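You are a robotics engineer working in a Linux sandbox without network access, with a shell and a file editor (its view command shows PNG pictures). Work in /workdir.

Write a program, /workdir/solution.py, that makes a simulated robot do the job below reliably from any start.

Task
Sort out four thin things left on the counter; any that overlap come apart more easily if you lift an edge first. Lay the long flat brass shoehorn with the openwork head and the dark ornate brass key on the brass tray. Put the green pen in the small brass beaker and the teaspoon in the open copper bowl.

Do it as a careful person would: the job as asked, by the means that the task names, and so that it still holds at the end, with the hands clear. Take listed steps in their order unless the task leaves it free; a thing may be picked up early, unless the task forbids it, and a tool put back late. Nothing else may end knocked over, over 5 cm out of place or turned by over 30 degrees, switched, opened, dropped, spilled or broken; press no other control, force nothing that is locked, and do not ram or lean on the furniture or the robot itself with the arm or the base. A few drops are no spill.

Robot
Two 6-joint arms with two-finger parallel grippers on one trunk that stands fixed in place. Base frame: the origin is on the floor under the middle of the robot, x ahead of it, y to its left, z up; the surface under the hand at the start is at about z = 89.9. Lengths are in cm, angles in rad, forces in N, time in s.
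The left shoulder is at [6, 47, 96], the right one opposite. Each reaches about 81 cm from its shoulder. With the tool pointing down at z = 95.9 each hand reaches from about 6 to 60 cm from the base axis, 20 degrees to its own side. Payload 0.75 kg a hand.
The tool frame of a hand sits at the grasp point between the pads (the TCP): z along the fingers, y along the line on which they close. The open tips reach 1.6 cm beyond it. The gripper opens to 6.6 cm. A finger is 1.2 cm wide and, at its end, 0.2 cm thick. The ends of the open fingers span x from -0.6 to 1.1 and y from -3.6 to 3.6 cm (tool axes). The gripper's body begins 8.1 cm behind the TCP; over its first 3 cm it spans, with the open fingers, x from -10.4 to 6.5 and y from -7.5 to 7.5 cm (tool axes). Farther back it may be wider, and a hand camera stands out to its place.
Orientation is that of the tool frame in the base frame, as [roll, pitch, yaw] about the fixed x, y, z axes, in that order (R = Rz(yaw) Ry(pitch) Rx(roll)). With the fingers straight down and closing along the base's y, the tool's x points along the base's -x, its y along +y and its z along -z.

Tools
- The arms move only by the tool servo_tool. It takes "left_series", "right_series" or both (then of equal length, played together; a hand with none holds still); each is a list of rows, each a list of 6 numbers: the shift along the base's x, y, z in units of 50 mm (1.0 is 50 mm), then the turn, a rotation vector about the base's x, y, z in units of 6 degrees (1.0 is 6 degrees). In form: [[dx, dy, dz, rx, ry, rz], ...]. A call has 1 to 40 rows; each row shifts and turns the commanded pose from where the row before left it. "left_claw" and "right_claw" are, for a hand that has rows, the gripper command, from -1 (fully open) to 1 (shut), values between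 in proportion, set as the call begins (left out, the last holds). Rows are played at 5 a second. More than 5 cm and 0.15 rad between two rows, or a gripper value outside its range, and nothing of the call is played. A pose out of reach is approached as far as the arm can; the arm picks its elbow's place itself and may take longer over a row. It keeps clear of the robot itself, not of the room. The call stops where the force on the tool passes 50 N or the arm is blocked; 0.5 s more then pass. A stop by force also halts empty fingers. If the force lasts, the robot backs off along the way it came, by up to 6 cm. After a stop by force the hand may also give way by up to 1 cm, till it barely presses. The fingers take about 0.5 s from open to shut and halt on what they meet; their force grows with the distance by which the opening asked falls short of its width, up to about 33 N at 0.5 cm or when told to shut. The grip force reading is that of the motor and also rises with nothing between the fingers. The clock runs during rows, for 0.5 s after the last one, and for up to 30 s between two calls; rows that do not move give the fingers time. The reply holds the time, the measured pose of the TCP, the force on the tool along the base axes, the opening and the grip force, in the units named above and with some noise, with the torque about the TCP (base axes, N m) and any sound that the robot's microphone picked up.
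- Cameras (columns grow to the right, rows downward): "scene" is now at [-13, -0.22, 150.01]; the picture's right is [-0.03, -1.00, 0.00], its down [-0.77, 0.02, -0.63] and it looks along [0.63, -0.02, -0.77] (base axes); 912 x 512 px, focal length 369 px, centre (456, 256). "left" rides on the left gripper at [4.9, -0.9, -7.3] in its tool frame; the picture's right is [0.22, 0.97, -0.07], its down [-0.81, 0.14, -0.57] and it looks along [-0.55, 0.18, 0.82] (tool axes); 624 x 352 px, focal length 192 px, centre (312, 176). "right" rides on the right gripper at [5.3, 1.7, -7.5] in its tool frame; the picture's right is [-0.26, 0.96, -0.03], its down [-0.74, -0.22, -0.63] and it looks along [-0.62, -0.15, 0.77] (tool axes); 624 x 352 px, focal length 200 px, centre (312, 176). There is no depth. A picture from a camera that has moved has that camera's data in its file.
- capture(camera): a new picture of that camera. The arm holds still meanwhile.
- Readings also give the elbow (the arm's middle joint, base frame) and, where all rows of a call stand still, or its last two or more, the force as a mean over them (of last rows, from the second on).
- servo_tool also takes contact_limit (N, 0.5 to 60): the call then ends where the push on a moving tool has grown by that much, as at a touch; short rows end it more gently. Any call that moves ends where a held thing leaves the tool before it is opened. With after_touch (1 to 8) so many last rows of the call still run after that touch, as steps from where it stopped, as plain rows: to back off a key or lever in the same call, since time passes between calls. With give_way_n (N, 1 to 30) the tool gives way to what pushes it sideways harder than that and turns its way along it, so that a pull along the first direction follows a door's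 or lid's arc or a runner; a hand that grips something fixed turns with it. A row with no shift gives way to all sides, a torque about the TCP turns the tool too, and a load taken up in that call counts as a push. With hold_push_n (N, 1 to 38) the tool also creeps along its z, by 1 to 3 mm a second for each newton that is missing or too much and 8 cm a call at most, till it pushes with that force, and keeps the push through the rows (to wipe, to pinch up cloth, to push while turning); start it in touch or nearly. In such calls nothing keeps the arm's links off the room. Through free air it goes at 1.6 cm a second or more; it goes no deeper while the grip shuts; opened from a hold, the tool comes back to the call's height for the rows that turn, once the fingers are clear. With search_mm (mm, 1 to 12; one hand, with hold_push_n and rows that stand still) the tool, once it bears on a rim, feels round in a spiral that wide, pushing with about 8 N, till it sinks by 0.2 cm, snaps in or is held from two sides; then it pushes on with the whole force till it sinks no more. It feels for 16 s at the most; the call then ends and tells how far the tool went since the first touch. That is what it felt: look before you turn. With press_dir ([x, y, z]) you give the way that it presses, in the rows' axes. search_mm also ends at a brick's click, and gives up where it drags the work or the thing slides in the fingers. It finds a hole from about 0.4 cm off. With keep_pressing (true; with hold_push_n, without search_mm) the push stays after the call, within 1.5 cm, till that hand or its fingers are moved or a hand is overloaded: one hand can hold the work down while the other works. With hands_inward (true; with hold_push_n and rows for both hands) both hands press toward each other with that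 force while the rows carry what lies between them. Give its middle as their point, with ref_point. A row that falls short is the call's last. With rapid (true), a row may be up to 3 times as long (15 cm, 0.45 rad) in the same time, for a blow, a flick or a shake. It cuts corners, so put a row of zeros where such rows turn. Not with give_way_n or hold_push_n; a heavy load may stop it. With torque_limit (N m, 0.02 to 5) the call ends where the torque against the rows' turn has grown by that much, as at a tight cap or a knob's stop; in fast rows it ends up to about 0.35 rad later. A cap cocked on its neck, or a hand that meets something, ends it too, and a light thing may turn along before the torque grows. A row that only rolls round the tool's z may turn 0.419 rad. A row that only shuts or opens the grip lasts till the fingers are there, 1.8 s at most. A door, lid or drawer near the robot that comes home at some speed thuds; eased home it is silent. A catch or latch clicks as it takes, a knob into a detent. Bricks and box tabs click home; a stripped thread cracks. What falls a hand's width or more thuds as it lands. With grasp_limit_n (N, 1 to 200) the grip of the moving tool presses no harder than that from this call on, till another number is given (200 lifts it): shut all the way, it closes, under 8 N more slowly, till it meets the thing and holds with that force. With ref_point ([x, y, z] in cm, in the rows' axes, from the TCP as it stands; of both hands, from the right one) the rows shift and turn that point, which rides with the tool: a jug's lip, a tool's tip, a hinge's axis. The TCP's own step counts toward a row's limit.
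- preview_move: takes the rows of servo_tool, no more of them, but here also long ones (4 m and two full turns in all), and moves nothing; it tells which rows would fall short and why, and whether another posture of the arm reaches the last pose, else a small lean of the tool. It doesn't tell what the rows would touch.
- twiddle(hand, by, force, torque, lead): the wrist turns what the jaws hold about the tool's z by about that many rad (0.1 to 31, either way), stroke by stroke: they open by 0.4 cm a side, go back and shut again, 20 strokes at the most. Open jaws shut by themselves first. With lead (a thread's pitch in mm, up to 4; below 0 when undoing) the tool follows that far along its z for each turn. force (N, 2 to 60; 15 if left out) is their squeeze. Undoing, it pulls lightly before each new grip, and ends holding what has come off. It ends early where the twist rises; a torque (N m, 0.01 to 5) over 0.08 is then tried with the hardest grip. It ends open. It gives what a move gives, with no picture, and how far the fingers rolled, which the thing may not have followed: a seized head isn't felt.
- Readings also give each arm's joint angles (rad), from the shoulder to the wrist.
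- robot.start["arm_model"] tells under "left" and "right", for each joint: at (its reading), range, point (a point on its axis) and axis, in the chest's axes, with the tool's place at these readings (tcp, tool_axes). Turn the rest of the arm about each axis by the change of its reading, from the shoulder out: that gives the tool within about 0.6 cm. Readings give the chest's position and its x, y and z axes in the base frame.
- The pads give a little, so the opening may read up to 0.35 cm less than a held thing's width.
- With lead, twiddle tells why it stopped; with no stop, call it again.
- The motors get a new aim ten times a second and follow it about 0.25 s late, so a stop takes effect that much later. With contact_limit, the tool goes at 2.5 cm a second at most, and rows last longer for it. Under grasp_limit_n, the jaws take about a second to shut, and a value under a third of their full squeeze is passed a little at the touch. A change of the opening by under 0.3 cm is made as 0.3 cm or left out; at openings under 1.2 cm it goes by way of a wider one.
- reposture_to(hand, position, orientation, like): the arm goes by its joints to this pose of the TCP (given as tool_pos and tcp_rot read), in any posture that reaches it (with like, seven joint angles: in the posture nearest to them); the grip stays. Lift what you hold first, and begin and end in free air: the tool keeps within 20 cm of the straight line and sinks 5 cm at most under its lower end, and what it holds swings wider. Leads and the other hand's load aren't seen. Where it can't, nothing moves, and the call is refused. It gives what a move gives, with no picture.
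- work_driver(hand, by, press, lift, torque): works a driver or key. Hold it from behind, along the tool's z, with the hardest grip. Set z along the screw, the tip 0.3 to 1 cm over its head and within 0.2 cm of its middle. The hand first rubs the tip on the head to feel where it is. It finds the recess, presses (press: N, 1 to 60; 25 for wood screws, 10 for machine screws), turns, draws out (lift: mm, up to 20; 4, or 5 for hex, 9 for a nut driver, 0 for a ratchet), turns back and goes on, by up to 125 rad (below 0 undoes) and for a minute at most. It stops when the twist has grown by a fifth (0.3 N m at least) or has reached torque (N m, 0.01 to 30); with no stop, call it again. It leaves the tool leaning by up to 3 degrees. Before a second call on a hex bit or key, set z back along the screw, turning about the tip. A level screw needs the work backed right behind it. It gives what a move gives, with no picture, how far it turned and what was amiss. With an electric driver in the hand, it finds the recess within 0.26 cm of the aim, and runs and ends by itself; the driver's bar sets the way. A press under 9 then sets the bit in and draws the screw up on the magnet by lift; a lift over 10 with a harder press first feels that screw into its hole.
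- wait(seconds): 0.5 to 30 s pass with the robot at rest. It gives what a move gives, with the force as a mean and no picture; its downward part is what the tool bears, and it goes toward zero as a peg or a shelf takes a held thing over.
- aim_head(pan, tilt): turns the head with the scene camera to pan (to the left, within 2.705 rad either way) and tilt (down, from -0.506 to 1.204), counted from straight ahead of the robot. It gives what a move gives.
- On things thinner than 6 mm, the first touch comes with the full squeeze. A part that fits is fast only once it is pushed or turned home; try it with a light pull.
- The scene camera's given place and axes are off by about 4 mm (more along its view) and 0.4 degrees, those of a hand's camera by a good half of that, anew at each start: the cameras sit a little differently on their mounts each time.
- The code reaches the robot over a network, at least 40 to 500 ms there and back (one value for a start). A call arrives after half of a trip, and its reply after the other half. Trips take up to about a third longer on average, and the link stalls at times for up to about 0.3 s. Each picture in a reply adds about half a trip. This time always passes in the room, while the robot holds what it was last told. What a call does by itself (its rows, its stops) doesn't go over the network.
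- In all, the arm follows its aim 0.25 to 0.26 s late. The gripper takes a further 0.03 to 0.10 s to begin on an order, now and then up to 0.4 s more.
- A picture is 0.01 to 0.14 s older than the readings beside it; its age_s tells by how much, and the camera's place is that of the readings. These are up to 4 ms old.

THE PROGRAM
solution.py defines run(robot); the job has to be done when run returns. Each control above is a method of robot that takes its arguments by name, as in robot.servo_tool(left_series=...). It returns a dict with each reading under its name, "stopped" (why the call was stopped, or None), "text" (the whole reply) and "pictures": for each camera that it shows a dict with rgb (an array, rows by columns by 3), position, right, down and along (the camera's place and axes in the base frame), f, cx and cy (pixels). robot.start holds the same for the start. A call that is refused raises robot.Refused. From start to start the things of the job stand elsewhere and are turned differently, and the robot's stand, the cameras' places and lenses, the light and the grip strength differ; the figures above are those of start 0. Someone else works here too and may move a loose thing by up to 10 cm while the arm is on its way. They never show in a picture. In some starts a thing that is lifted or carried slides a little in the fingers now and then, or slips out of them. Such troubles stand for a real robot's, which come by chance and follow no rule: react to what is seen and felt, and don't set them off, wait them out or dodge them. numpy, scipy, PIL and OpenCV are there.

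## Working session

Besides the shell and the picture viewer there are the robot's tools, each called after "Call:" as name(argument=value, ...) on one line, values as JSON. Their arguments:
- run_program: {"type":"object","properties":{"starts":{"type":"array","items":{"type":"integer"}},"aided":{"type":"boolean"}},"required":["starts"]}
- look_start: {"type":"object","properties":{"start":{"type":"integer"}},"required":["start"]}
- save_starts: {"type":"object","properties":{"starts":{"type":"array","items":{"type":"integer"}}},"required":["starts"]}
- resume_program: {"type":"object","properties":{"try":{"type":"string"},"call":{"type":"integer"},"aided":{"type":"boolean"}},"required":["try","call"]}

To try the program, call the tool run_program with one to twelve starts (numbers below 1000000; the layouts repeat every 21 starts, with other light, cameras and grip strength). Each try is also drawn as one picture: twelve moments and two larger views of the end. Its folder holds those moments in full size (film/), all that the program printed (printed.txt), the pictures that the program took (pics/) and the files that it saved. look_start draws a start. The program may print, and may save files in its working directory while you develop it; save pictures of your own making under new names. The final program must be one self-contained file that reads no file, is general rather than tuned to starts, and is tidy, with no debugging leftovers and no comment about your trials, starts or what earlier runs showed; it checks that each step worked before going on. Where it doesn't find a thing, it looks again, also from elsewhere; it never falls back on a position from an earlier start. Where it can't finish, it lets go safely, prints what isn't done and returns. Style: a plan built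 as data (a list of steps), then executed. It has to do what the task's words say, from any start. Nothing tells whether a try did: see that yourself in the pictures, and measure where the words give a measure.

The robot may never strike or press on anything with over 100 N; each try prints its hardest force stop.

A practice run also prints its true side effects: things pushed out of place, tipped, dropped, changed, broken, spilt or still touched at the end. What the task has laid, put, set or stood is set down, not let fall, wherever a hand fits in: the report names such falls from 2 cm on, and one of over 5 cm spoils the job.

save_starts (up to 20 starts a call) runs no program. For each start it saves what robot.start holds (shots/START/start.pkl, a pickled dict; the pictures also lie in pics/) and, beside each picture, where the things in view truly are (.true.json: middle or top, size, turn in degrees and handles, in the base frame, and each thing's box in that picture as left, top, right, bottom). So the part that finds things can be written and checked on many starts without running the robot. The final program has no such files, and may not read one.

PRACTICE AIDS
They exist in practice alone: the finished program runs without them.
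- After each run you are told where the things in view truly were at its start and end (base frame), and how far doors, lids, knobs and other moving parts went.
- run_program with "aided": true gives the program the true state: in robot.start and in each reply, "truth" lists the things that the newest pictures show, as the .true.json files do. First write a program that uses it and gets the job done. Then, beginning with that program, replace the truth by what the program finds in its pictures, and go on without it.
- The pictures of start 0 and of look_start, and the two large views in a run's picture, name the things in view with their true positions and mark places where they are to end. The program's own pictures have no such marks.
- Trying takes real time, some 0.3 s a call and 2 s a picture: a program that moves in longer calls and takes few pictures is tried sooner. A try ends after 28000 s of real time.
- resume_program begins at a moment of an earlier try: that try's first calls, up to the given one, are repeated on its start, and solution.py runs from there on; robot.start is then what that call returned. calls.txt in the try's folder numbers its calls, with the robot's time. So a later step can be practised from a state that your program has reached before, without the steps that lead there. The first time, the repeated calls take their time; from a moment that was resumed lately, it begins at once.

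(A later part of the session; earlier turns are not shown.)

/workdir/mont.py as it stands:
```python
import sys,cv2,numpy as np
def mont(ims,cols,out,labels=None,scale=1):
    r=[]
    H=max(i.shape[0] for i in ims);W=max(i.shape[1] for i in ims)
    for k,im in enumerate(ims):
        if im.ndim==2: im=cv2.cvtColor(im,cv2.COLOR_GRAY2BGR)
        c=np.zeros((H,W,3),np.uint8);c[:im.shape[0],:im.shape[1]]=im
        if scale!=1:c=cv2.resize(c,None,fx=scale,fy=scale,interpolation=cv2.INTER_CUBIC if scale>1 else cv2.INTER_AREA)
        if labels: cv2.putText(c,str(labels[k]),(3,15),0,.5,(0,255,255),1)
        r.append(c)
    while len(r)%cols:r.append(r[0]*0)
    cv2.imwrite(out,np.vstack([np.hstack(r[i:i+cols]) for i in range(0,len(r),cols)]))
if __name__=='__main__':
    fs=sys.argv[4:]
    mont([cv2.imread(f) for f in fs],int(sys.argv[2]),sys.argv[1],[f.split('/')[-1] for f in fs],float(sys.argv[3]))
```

View /workdir/tmp/z.png

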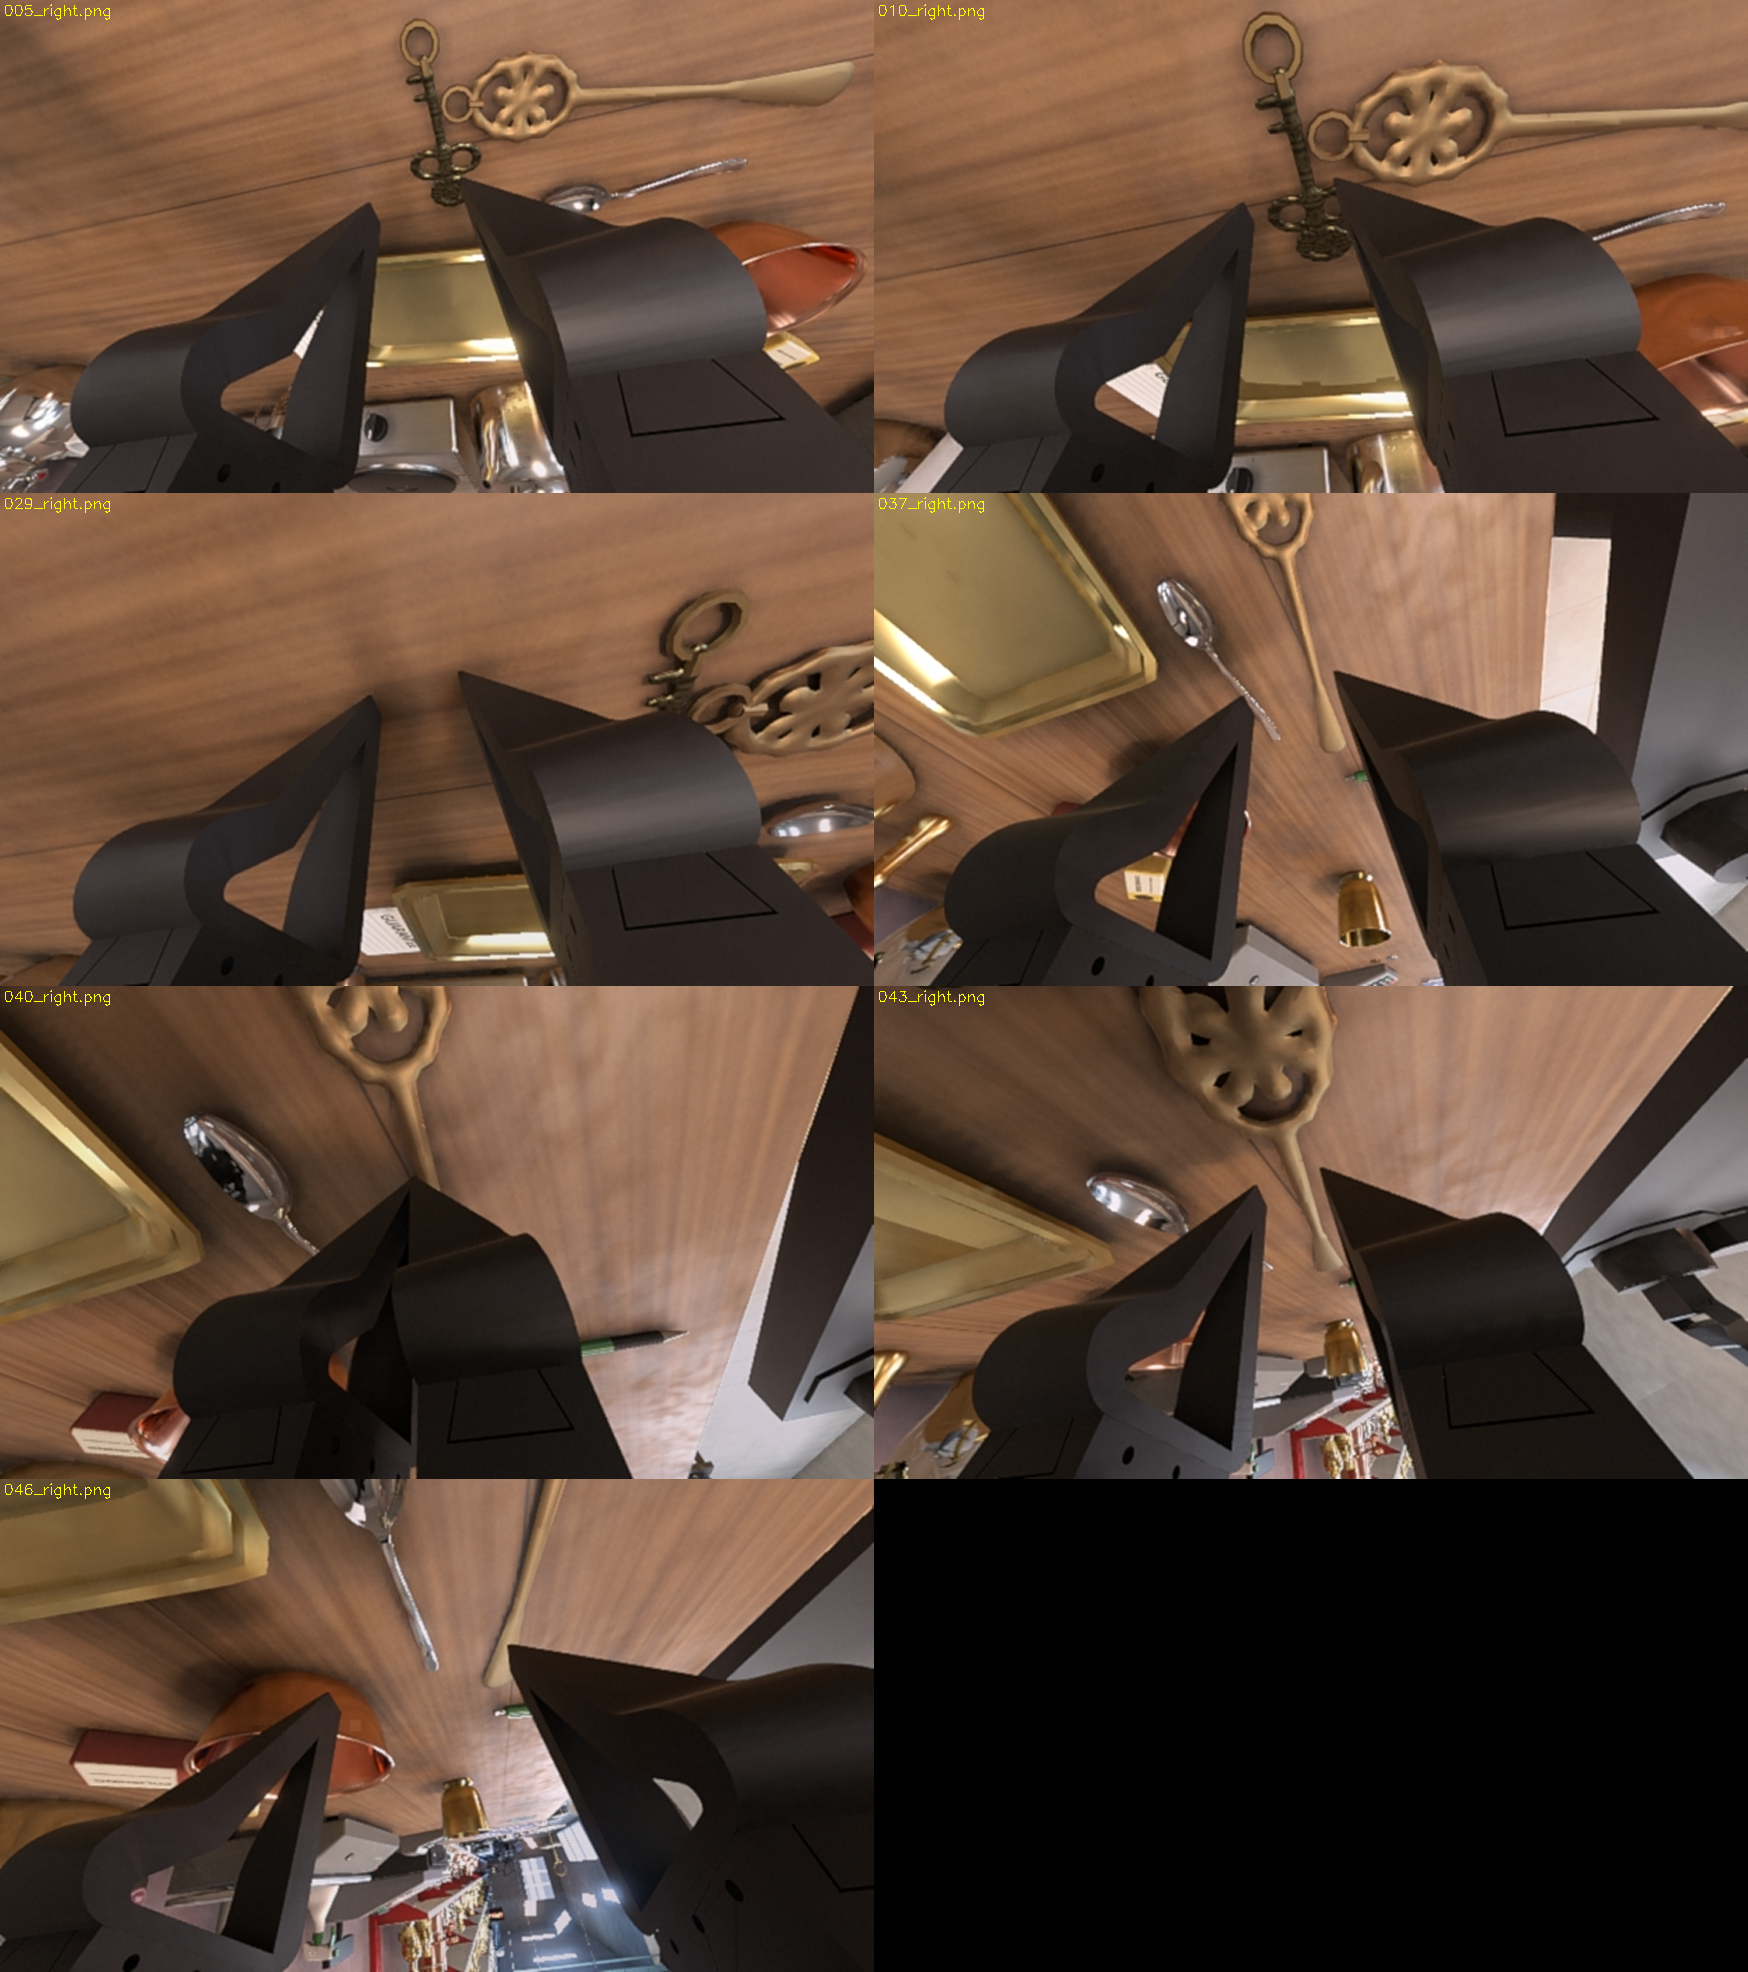

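View /workdir/tmp/z2.png

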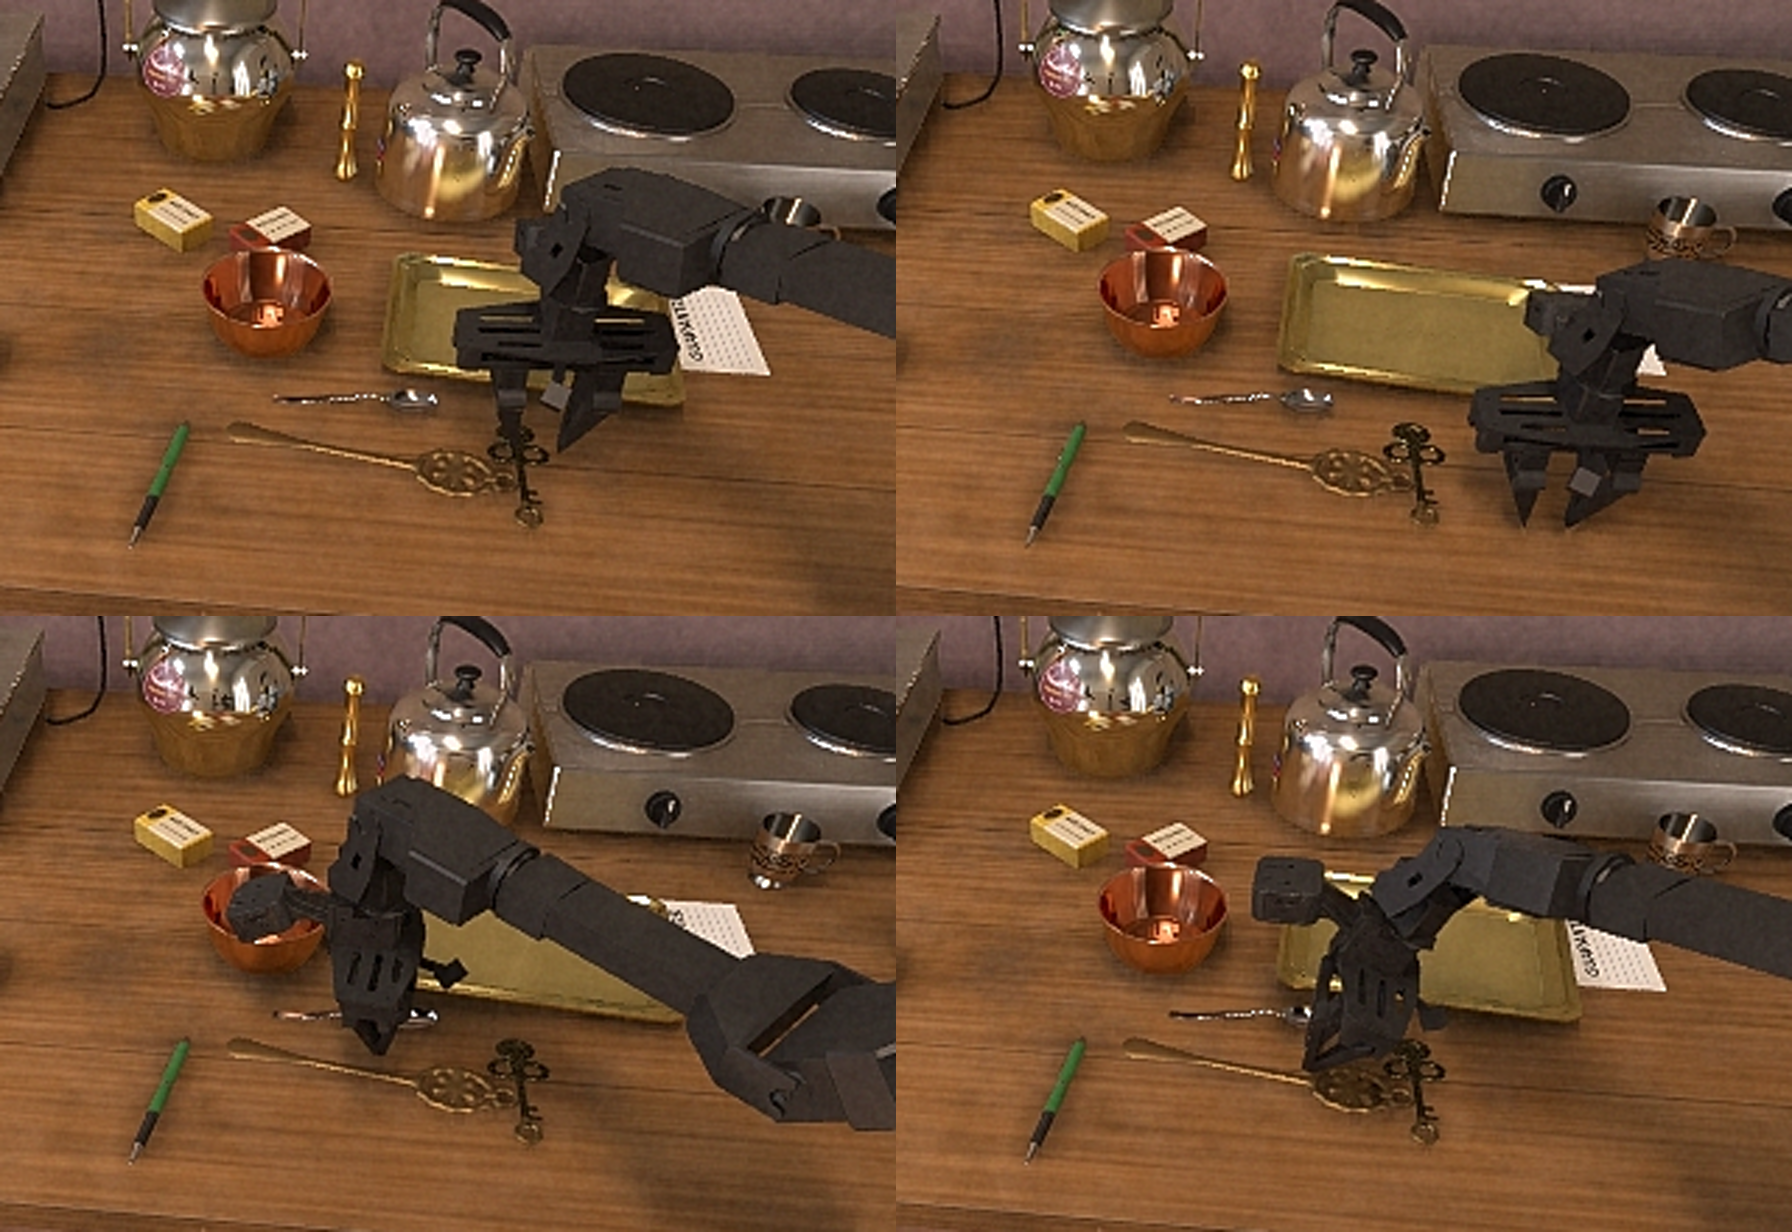

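```bash
cd /workdir; cat > dev.py <<'EOF'
import numpy as np,cv2,pickle,json,glob
from scipy.spatial.transform import Rotation as Rot
from mont import mont
np.set_printoptions(precision=2,suppress=True,linewidth=200)
def project(p,P):
    d=np.asarray(P,float)-p['position']; z=d@p['along']
    z=np.where(z>1e-3,z,1e-3)
    return np.stack([p['cx']+p['f']*(d@p['right'])/z-.5,p['cy']+p['f']*(d@p['down'])/z-.5],-1)
def rect(p,z,x0,x1,y0,y1,res):
    xs=np.arange(x1,x0,-res);ys=np.arange(y1,y0,-res)
    X,Y=np.meshgrid(xs,ys,indexing='ij')
    uv=project(p,np.stack([X,Y,X*0+z],-1)).astype(np.float32)
    im=cv2.remap(np.ascontiguousarray(p['rgb'][...,::-1]),uv[...,0],uv[...,1],cv2.INTER_CUBIC)
    return im,(lambda q:(int(round((y1-q[1])/res)),int(round((x1-q[0])/res))))
def axis(t):
    a=t['yaw']+(-90 if t['name']=='brass shoehorn' else 90 if t['name']=='brass big key' else 0)
    L,W=(t['size'][2],t['size'][0]) if t['name'] in('brass shoehorn','brass big key') else t['size'][:2]
    return np.radians(a),L,W
def drawtruth(im,px,truth):
    for t in truth:
        if 'size' not in t: continue
        a,L,W=axis(t);u=np.array([np.cos(a),np.sin(a)]);v=np.array([-u[1],u[0]]);c=np.array(t['centre'][:2])
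        cv2.polylines(im,[np.array([px(c+i*u*L/2+j*v*W/2) for i,j in((1,1),(1,-1),(-1,-1),(-1,1))])],True,(255,255,0),1)
        cv2.line(im,px(c),px(c+u*L/2),(255,0,0),1)
EOF
python3 -c "
from dev import *
L=pickle.load(open('runs/002_start0/log.pkl','rb'))
T=json.load(open('shots/0/pics/000_scene.true.json'))['things']
ims=[];ls=[]
for tag,r in L:
    for c,p in r['pictures'].items():
        if c=='scene' and tag!='scene':continue
        im,px=rect(p,90.3,32,66,-36,10,.08);drawtruth(im,px,T);ims.append(im);ls.append(tag)
        if c=='right':
            R=Rot.from_euler('xyz',r['right_tcp_rot']).as_matrix();w=r['right_gripper_width']/2
            print(tag,project(p,r['right_tool_pos']+np.array([[0.6,-w,1.6],[0.6,w,1.6],[-0.6,-w,1.6]])@R.T).ravel()*1.4)
mont(ims,3,'tmp/z.png',ls)
print(L[3][1]['truth'][:2],L[4][1]['truth'][:2])
"
```

```text
Traceback (most recent call last):
  File "<string>", line 11, in <module>
    R=Rot.from_euler('xyz',r['right_tcp_rot']).as_matrix();w=r['right_gripper_width']/2
                           ~^^^^^^^^^^^^^^^^^
KeyError: 'right_tcp_rot'
```

View /workdir/tmp/z.png

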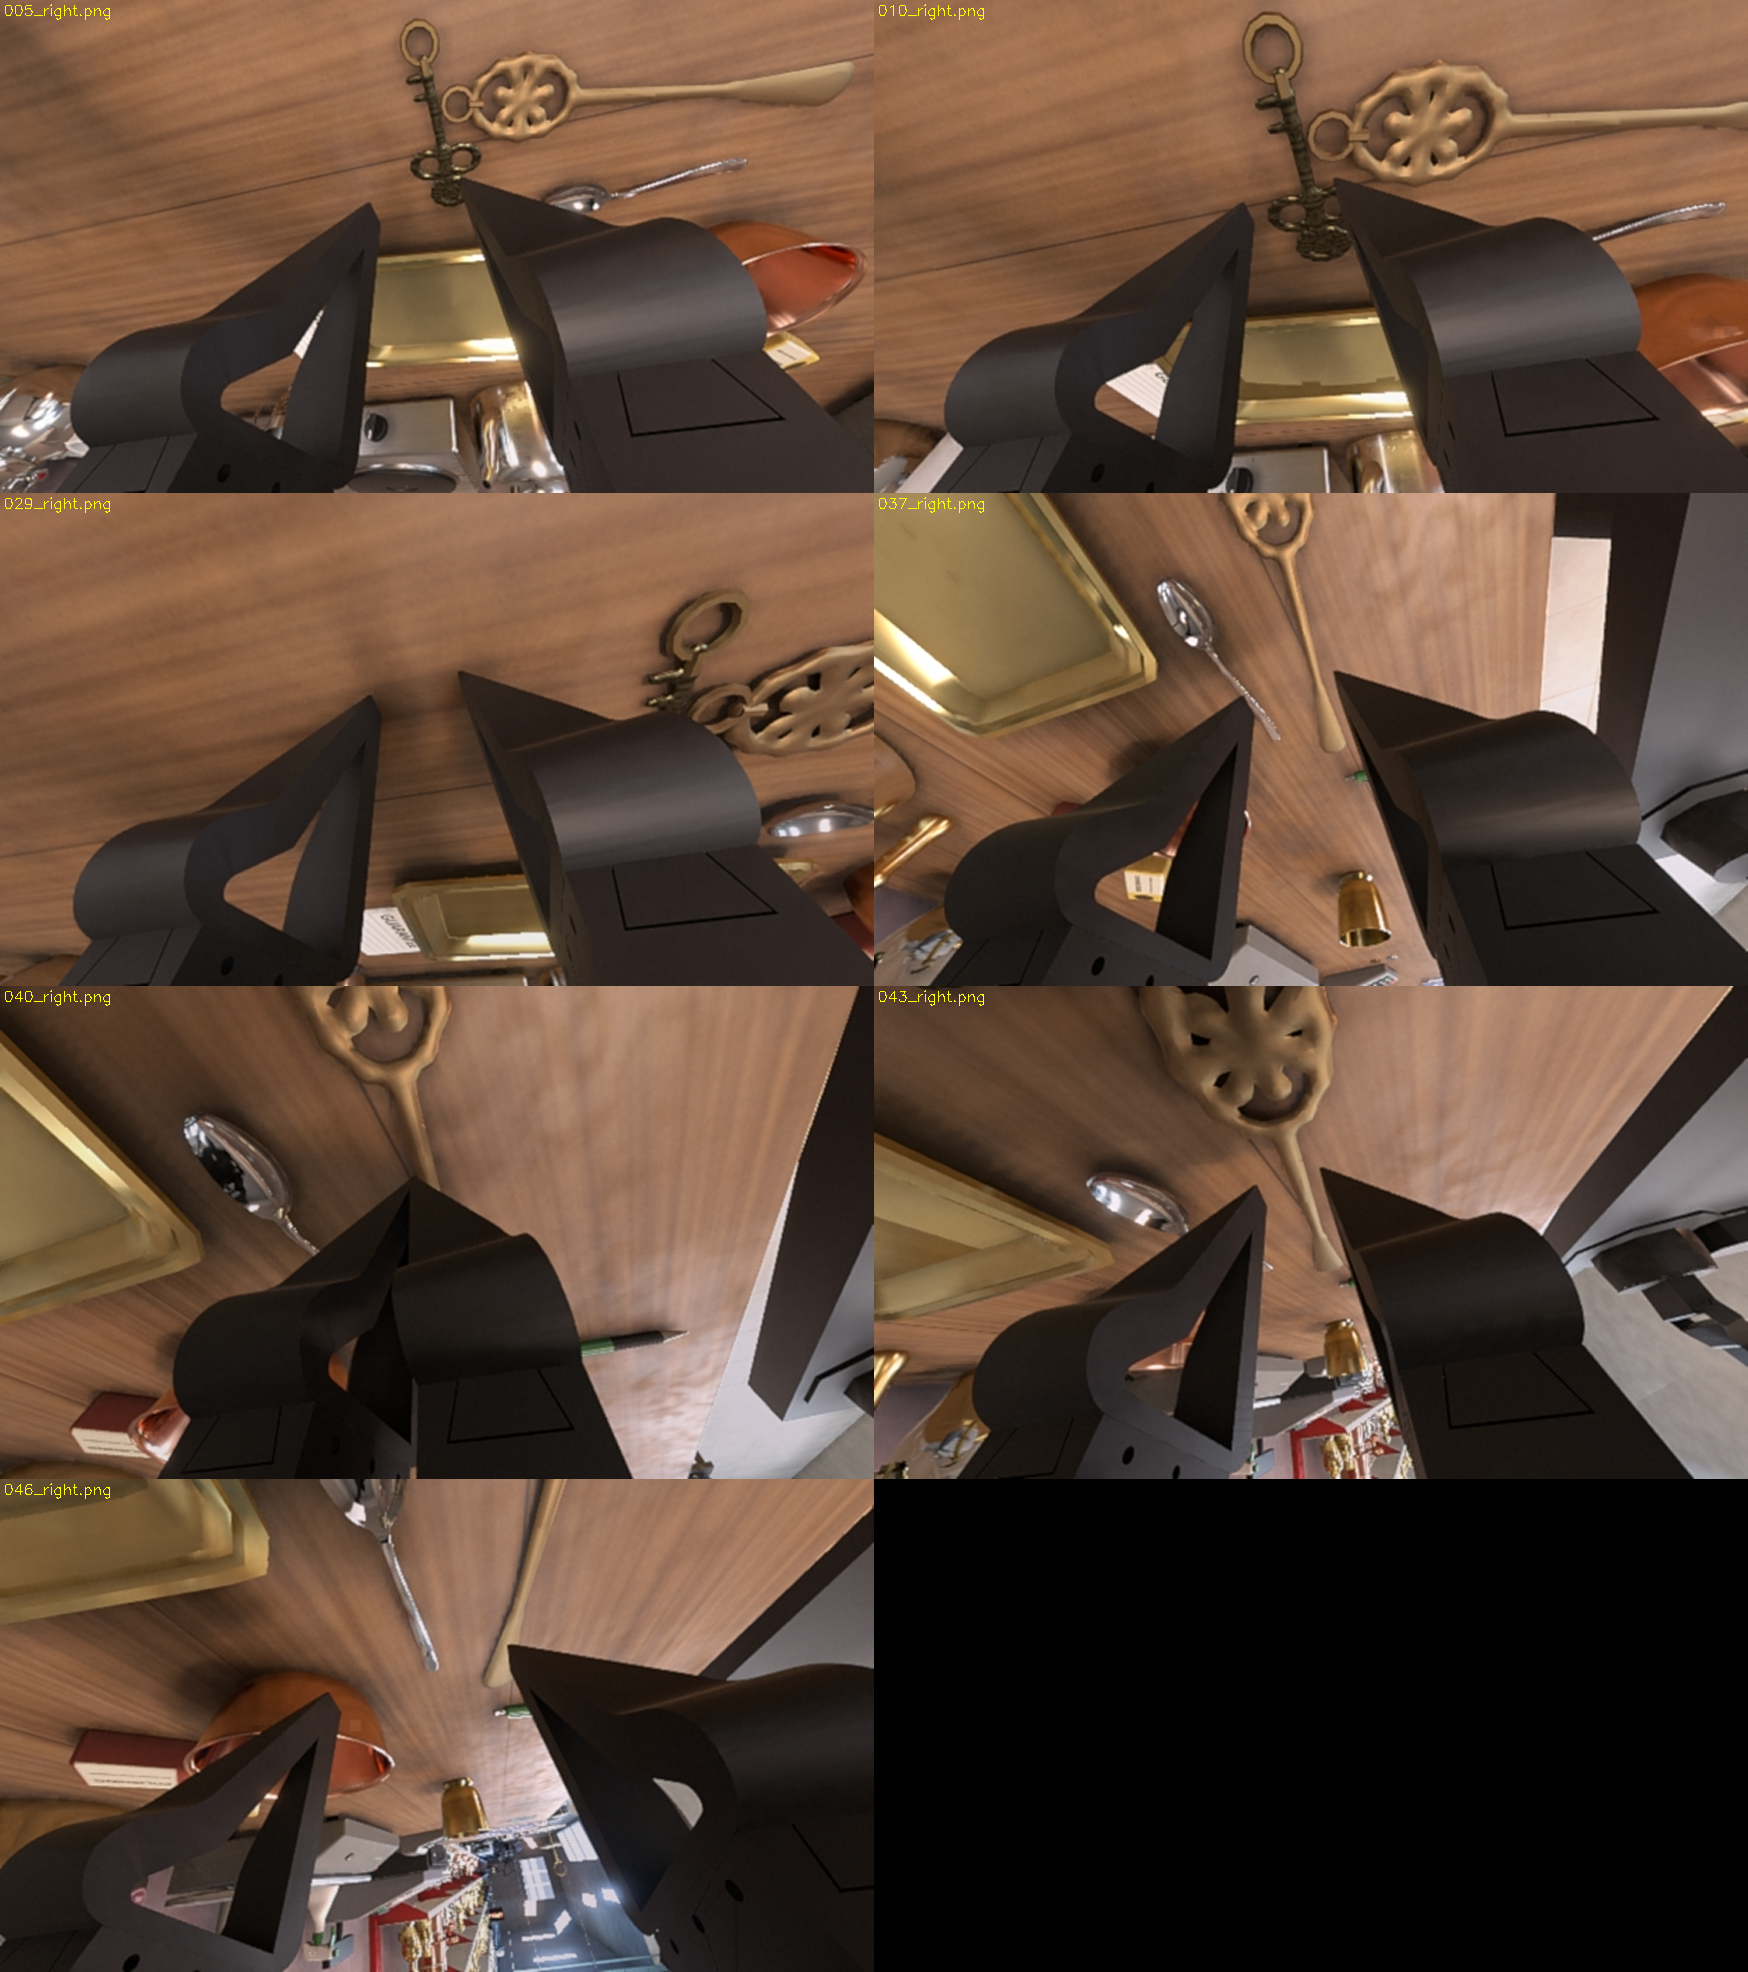

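```bash
cd /workdir; python3 -c "
from dev import *
L=pickle.load(open('runs/002_start0/log.pkl','rb'))
T=json.load(open('shots/0/pics/000_scene.true.json'))['things']
ims=[];ls=[]
for tag,r in L:
    if 'right_tcp_rot' in r: q=r
    for c,p in r['pictures'].items():
        if c=='scene' and tag!='scene':continue
        im,px=rect(p,90.3,32,66,-36,10,.08);drawtruth(im,px,T);ims.append(im);ls.append(tag)
        if c=='right':
            R=Rot.from_euler('xyz',q['right_tcp_rot']).as_matrix();w=q['right_gripper_width']/2
            print(tag,project(p,q['right_tool_pos']+np.array([[0.,-w,1.6],[0.,w,1.6]])@R.T).ravel()*1.4, R.T@(p['position']-q['right_tool_pos']))
mont(ims,3,'tmp/z.png',ls)
print(L[3][1].keys(),L[3][1]['truth'][:2],L[4][1]['truth'][:2])
"
```

```text
key12 [380.52 218.99 464.95 197.72] [ 5.29  1.75 -7.42]
key5 [382.78 221.92 467.64 200.94] [ 5.37  1.69 -7.32]
touch [382.67 219.59 463.72 199.33] [ 5.34  1.75 -7.43]
horn12 [383.17 216.28 467.35 195.3 ] [ 5.27  1.63 -7.53]
horn5 [423.36 210.59 423.36 210.59] [ 5.4   1.73 -7.43]
horn5l [394.32 217.87 453.02 203.06] [ 5.41  1.74 -7.41]
spoon7 [343.95 227.18 514.   185.36] [ 5.28  1.57 -7.44]
dict_keys(['stopped', 'text', 'taken', 'truth', 'pictures']) [{'name': 'brass big key', 'centre': [44.7, -24.6, 90.2], 'size': [5.1, 0.6, 11.6], 'yaw': -96.0, 'tilt': 89, 'foot_top_z': [89.8, 90.5]}, {'name': 'tarnished brass tray', 'centre': [62.5, -28.7, 90.7], 'size': [26.0, 18.0, 1.5], 'yaw': -101.0, 'tilt': 0, 'foot_top_z': [89.9, 91.4]}] [{'name': 'brass big key', 'centre': [44.7, -24.6, 90.2], 'size': [5.1, 0.6, 11.6], 'yaw': -96.0, 'tilt': 89, 'foot_top_z': [89.8, 90.5]}, {'name': 'tarnished brass tray', 'centre': [62.5, -28.7, 90.7], 'size': [26.0, 18.0, 1.5], 'yaw': -101.0, 'tilt': 0, 'foot_top_z': [89.9, 91.4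]}]
```

View /workdir/tmp/z.png

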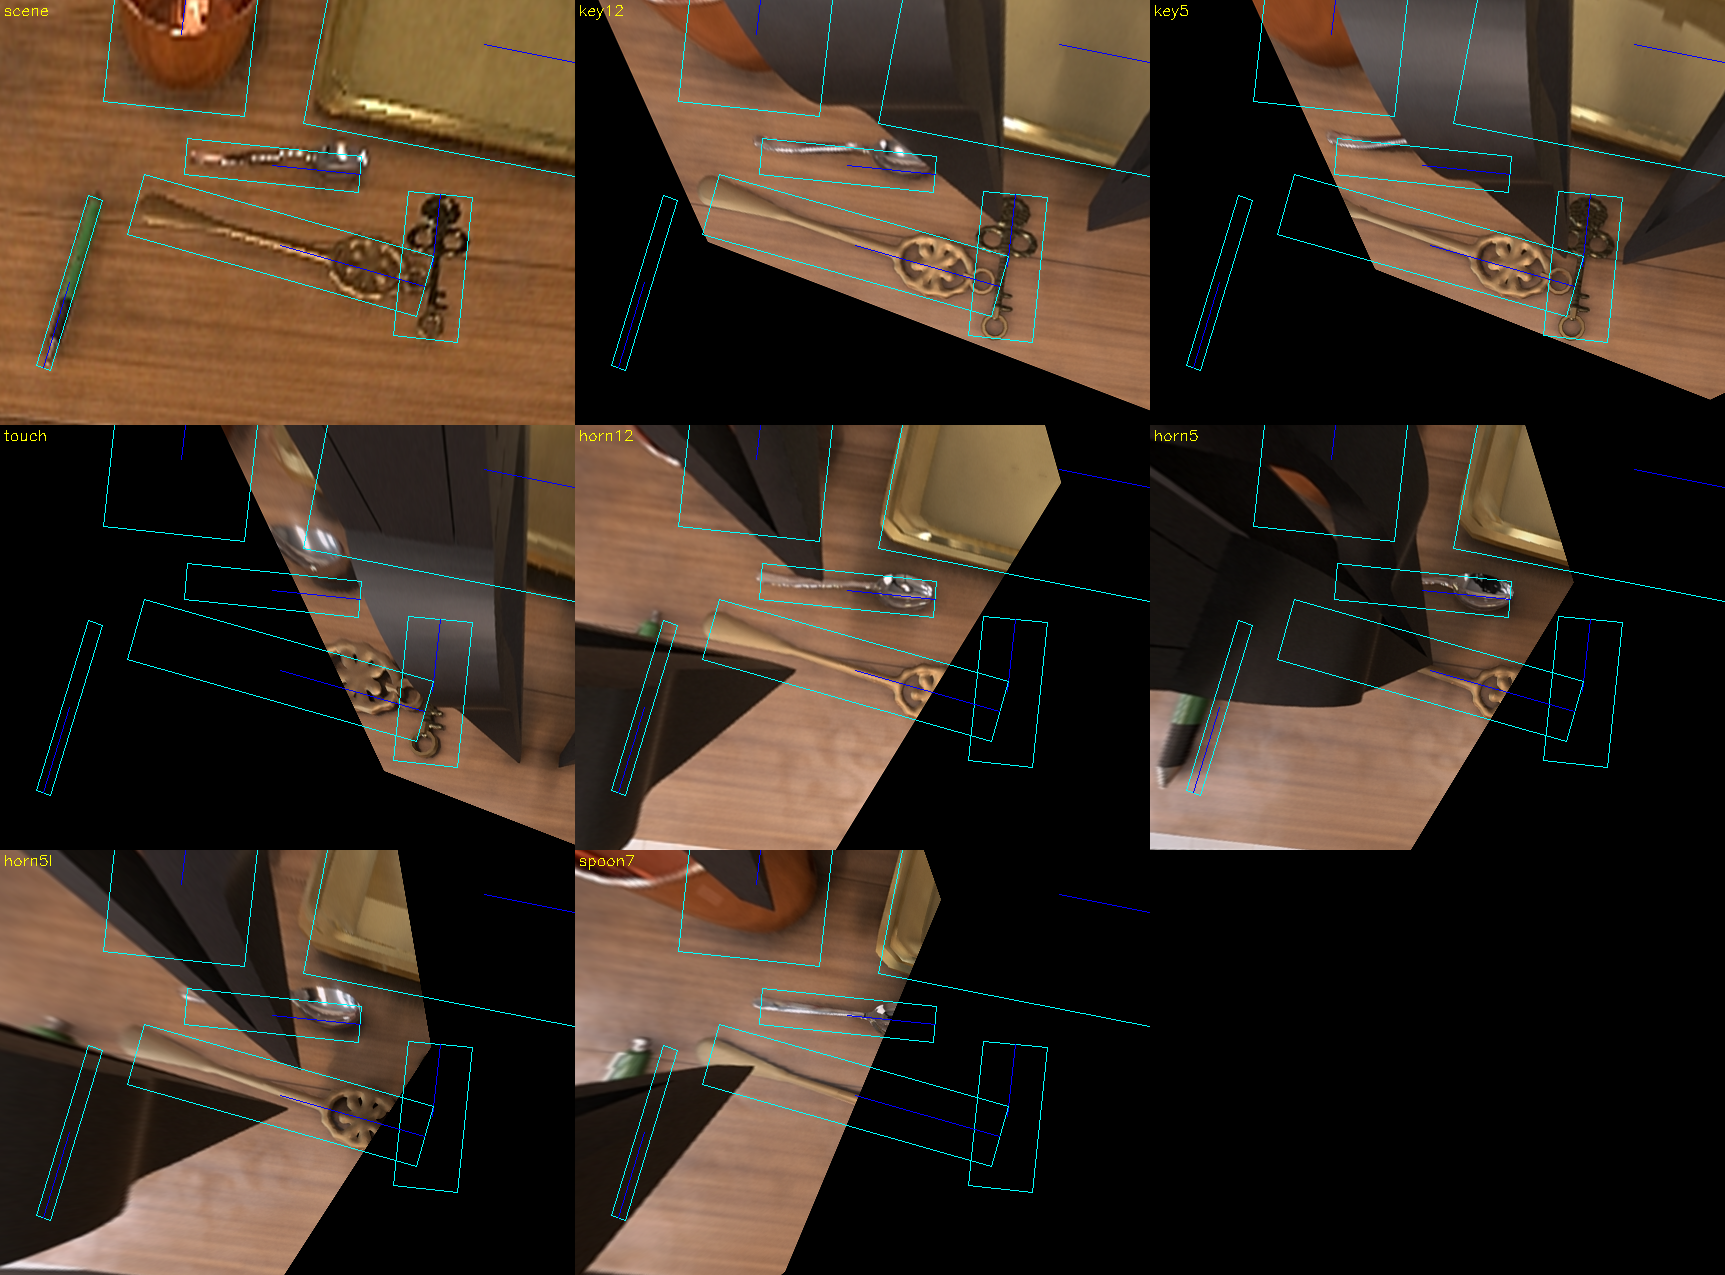

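```bash
cd /workdir; df -h . | tail -1; cat > t1.py <<'EOF'
from dev import *
import sys
ims=[];ls=[]
for s in map(int,sys.argv[1:]):
    d=pickle.load(open(f'shots/{s}/start.pkl','rb'));T={t['name']:t for t in json.load(open(f'shots/{s}/pics/000_scene.true.json'))['things']}
    c=T['brass shoehorn']['centre']
    im,px=rect(d['pictures']['scene'],c[2],c[0]-18,c[0]+34,c[1]-32,c[1]+40,.2)
    l=np.log(im[...,::-1].astype(np.float32)+8)
    F=np.stack([l.mean(-1),l[...,0]-l[...,1],l[...,1]-l[...,2]],-1)
    ref=np.median(F[130:230].reshape(-1,3),0);print(s,ref)
    ims.append(im);ls.append(s)
    for k,g in enumerate((150,600,300)):
        ims.append(np.clip(128+(F[...,k]-ref[k])*g,0,255).astype(np.uint8));ls.append('Lab'[k])
mont(ims,4,'tmp/z.png',ls,1.2)
EOF
python3 t1.py 0 3 5 8 11 17
```

```text
/dev/vda        252G  1.5G   80G   2% /
0 [4.57 0.4  0.51]
3 [4.39 0.3  0.55]
5 [4.51 0.37 0.43]
8 [4.55 0.4  0.3 ]
11 [4.62 0.38 0.41]
17 [4.6  0.44 0.28]
```

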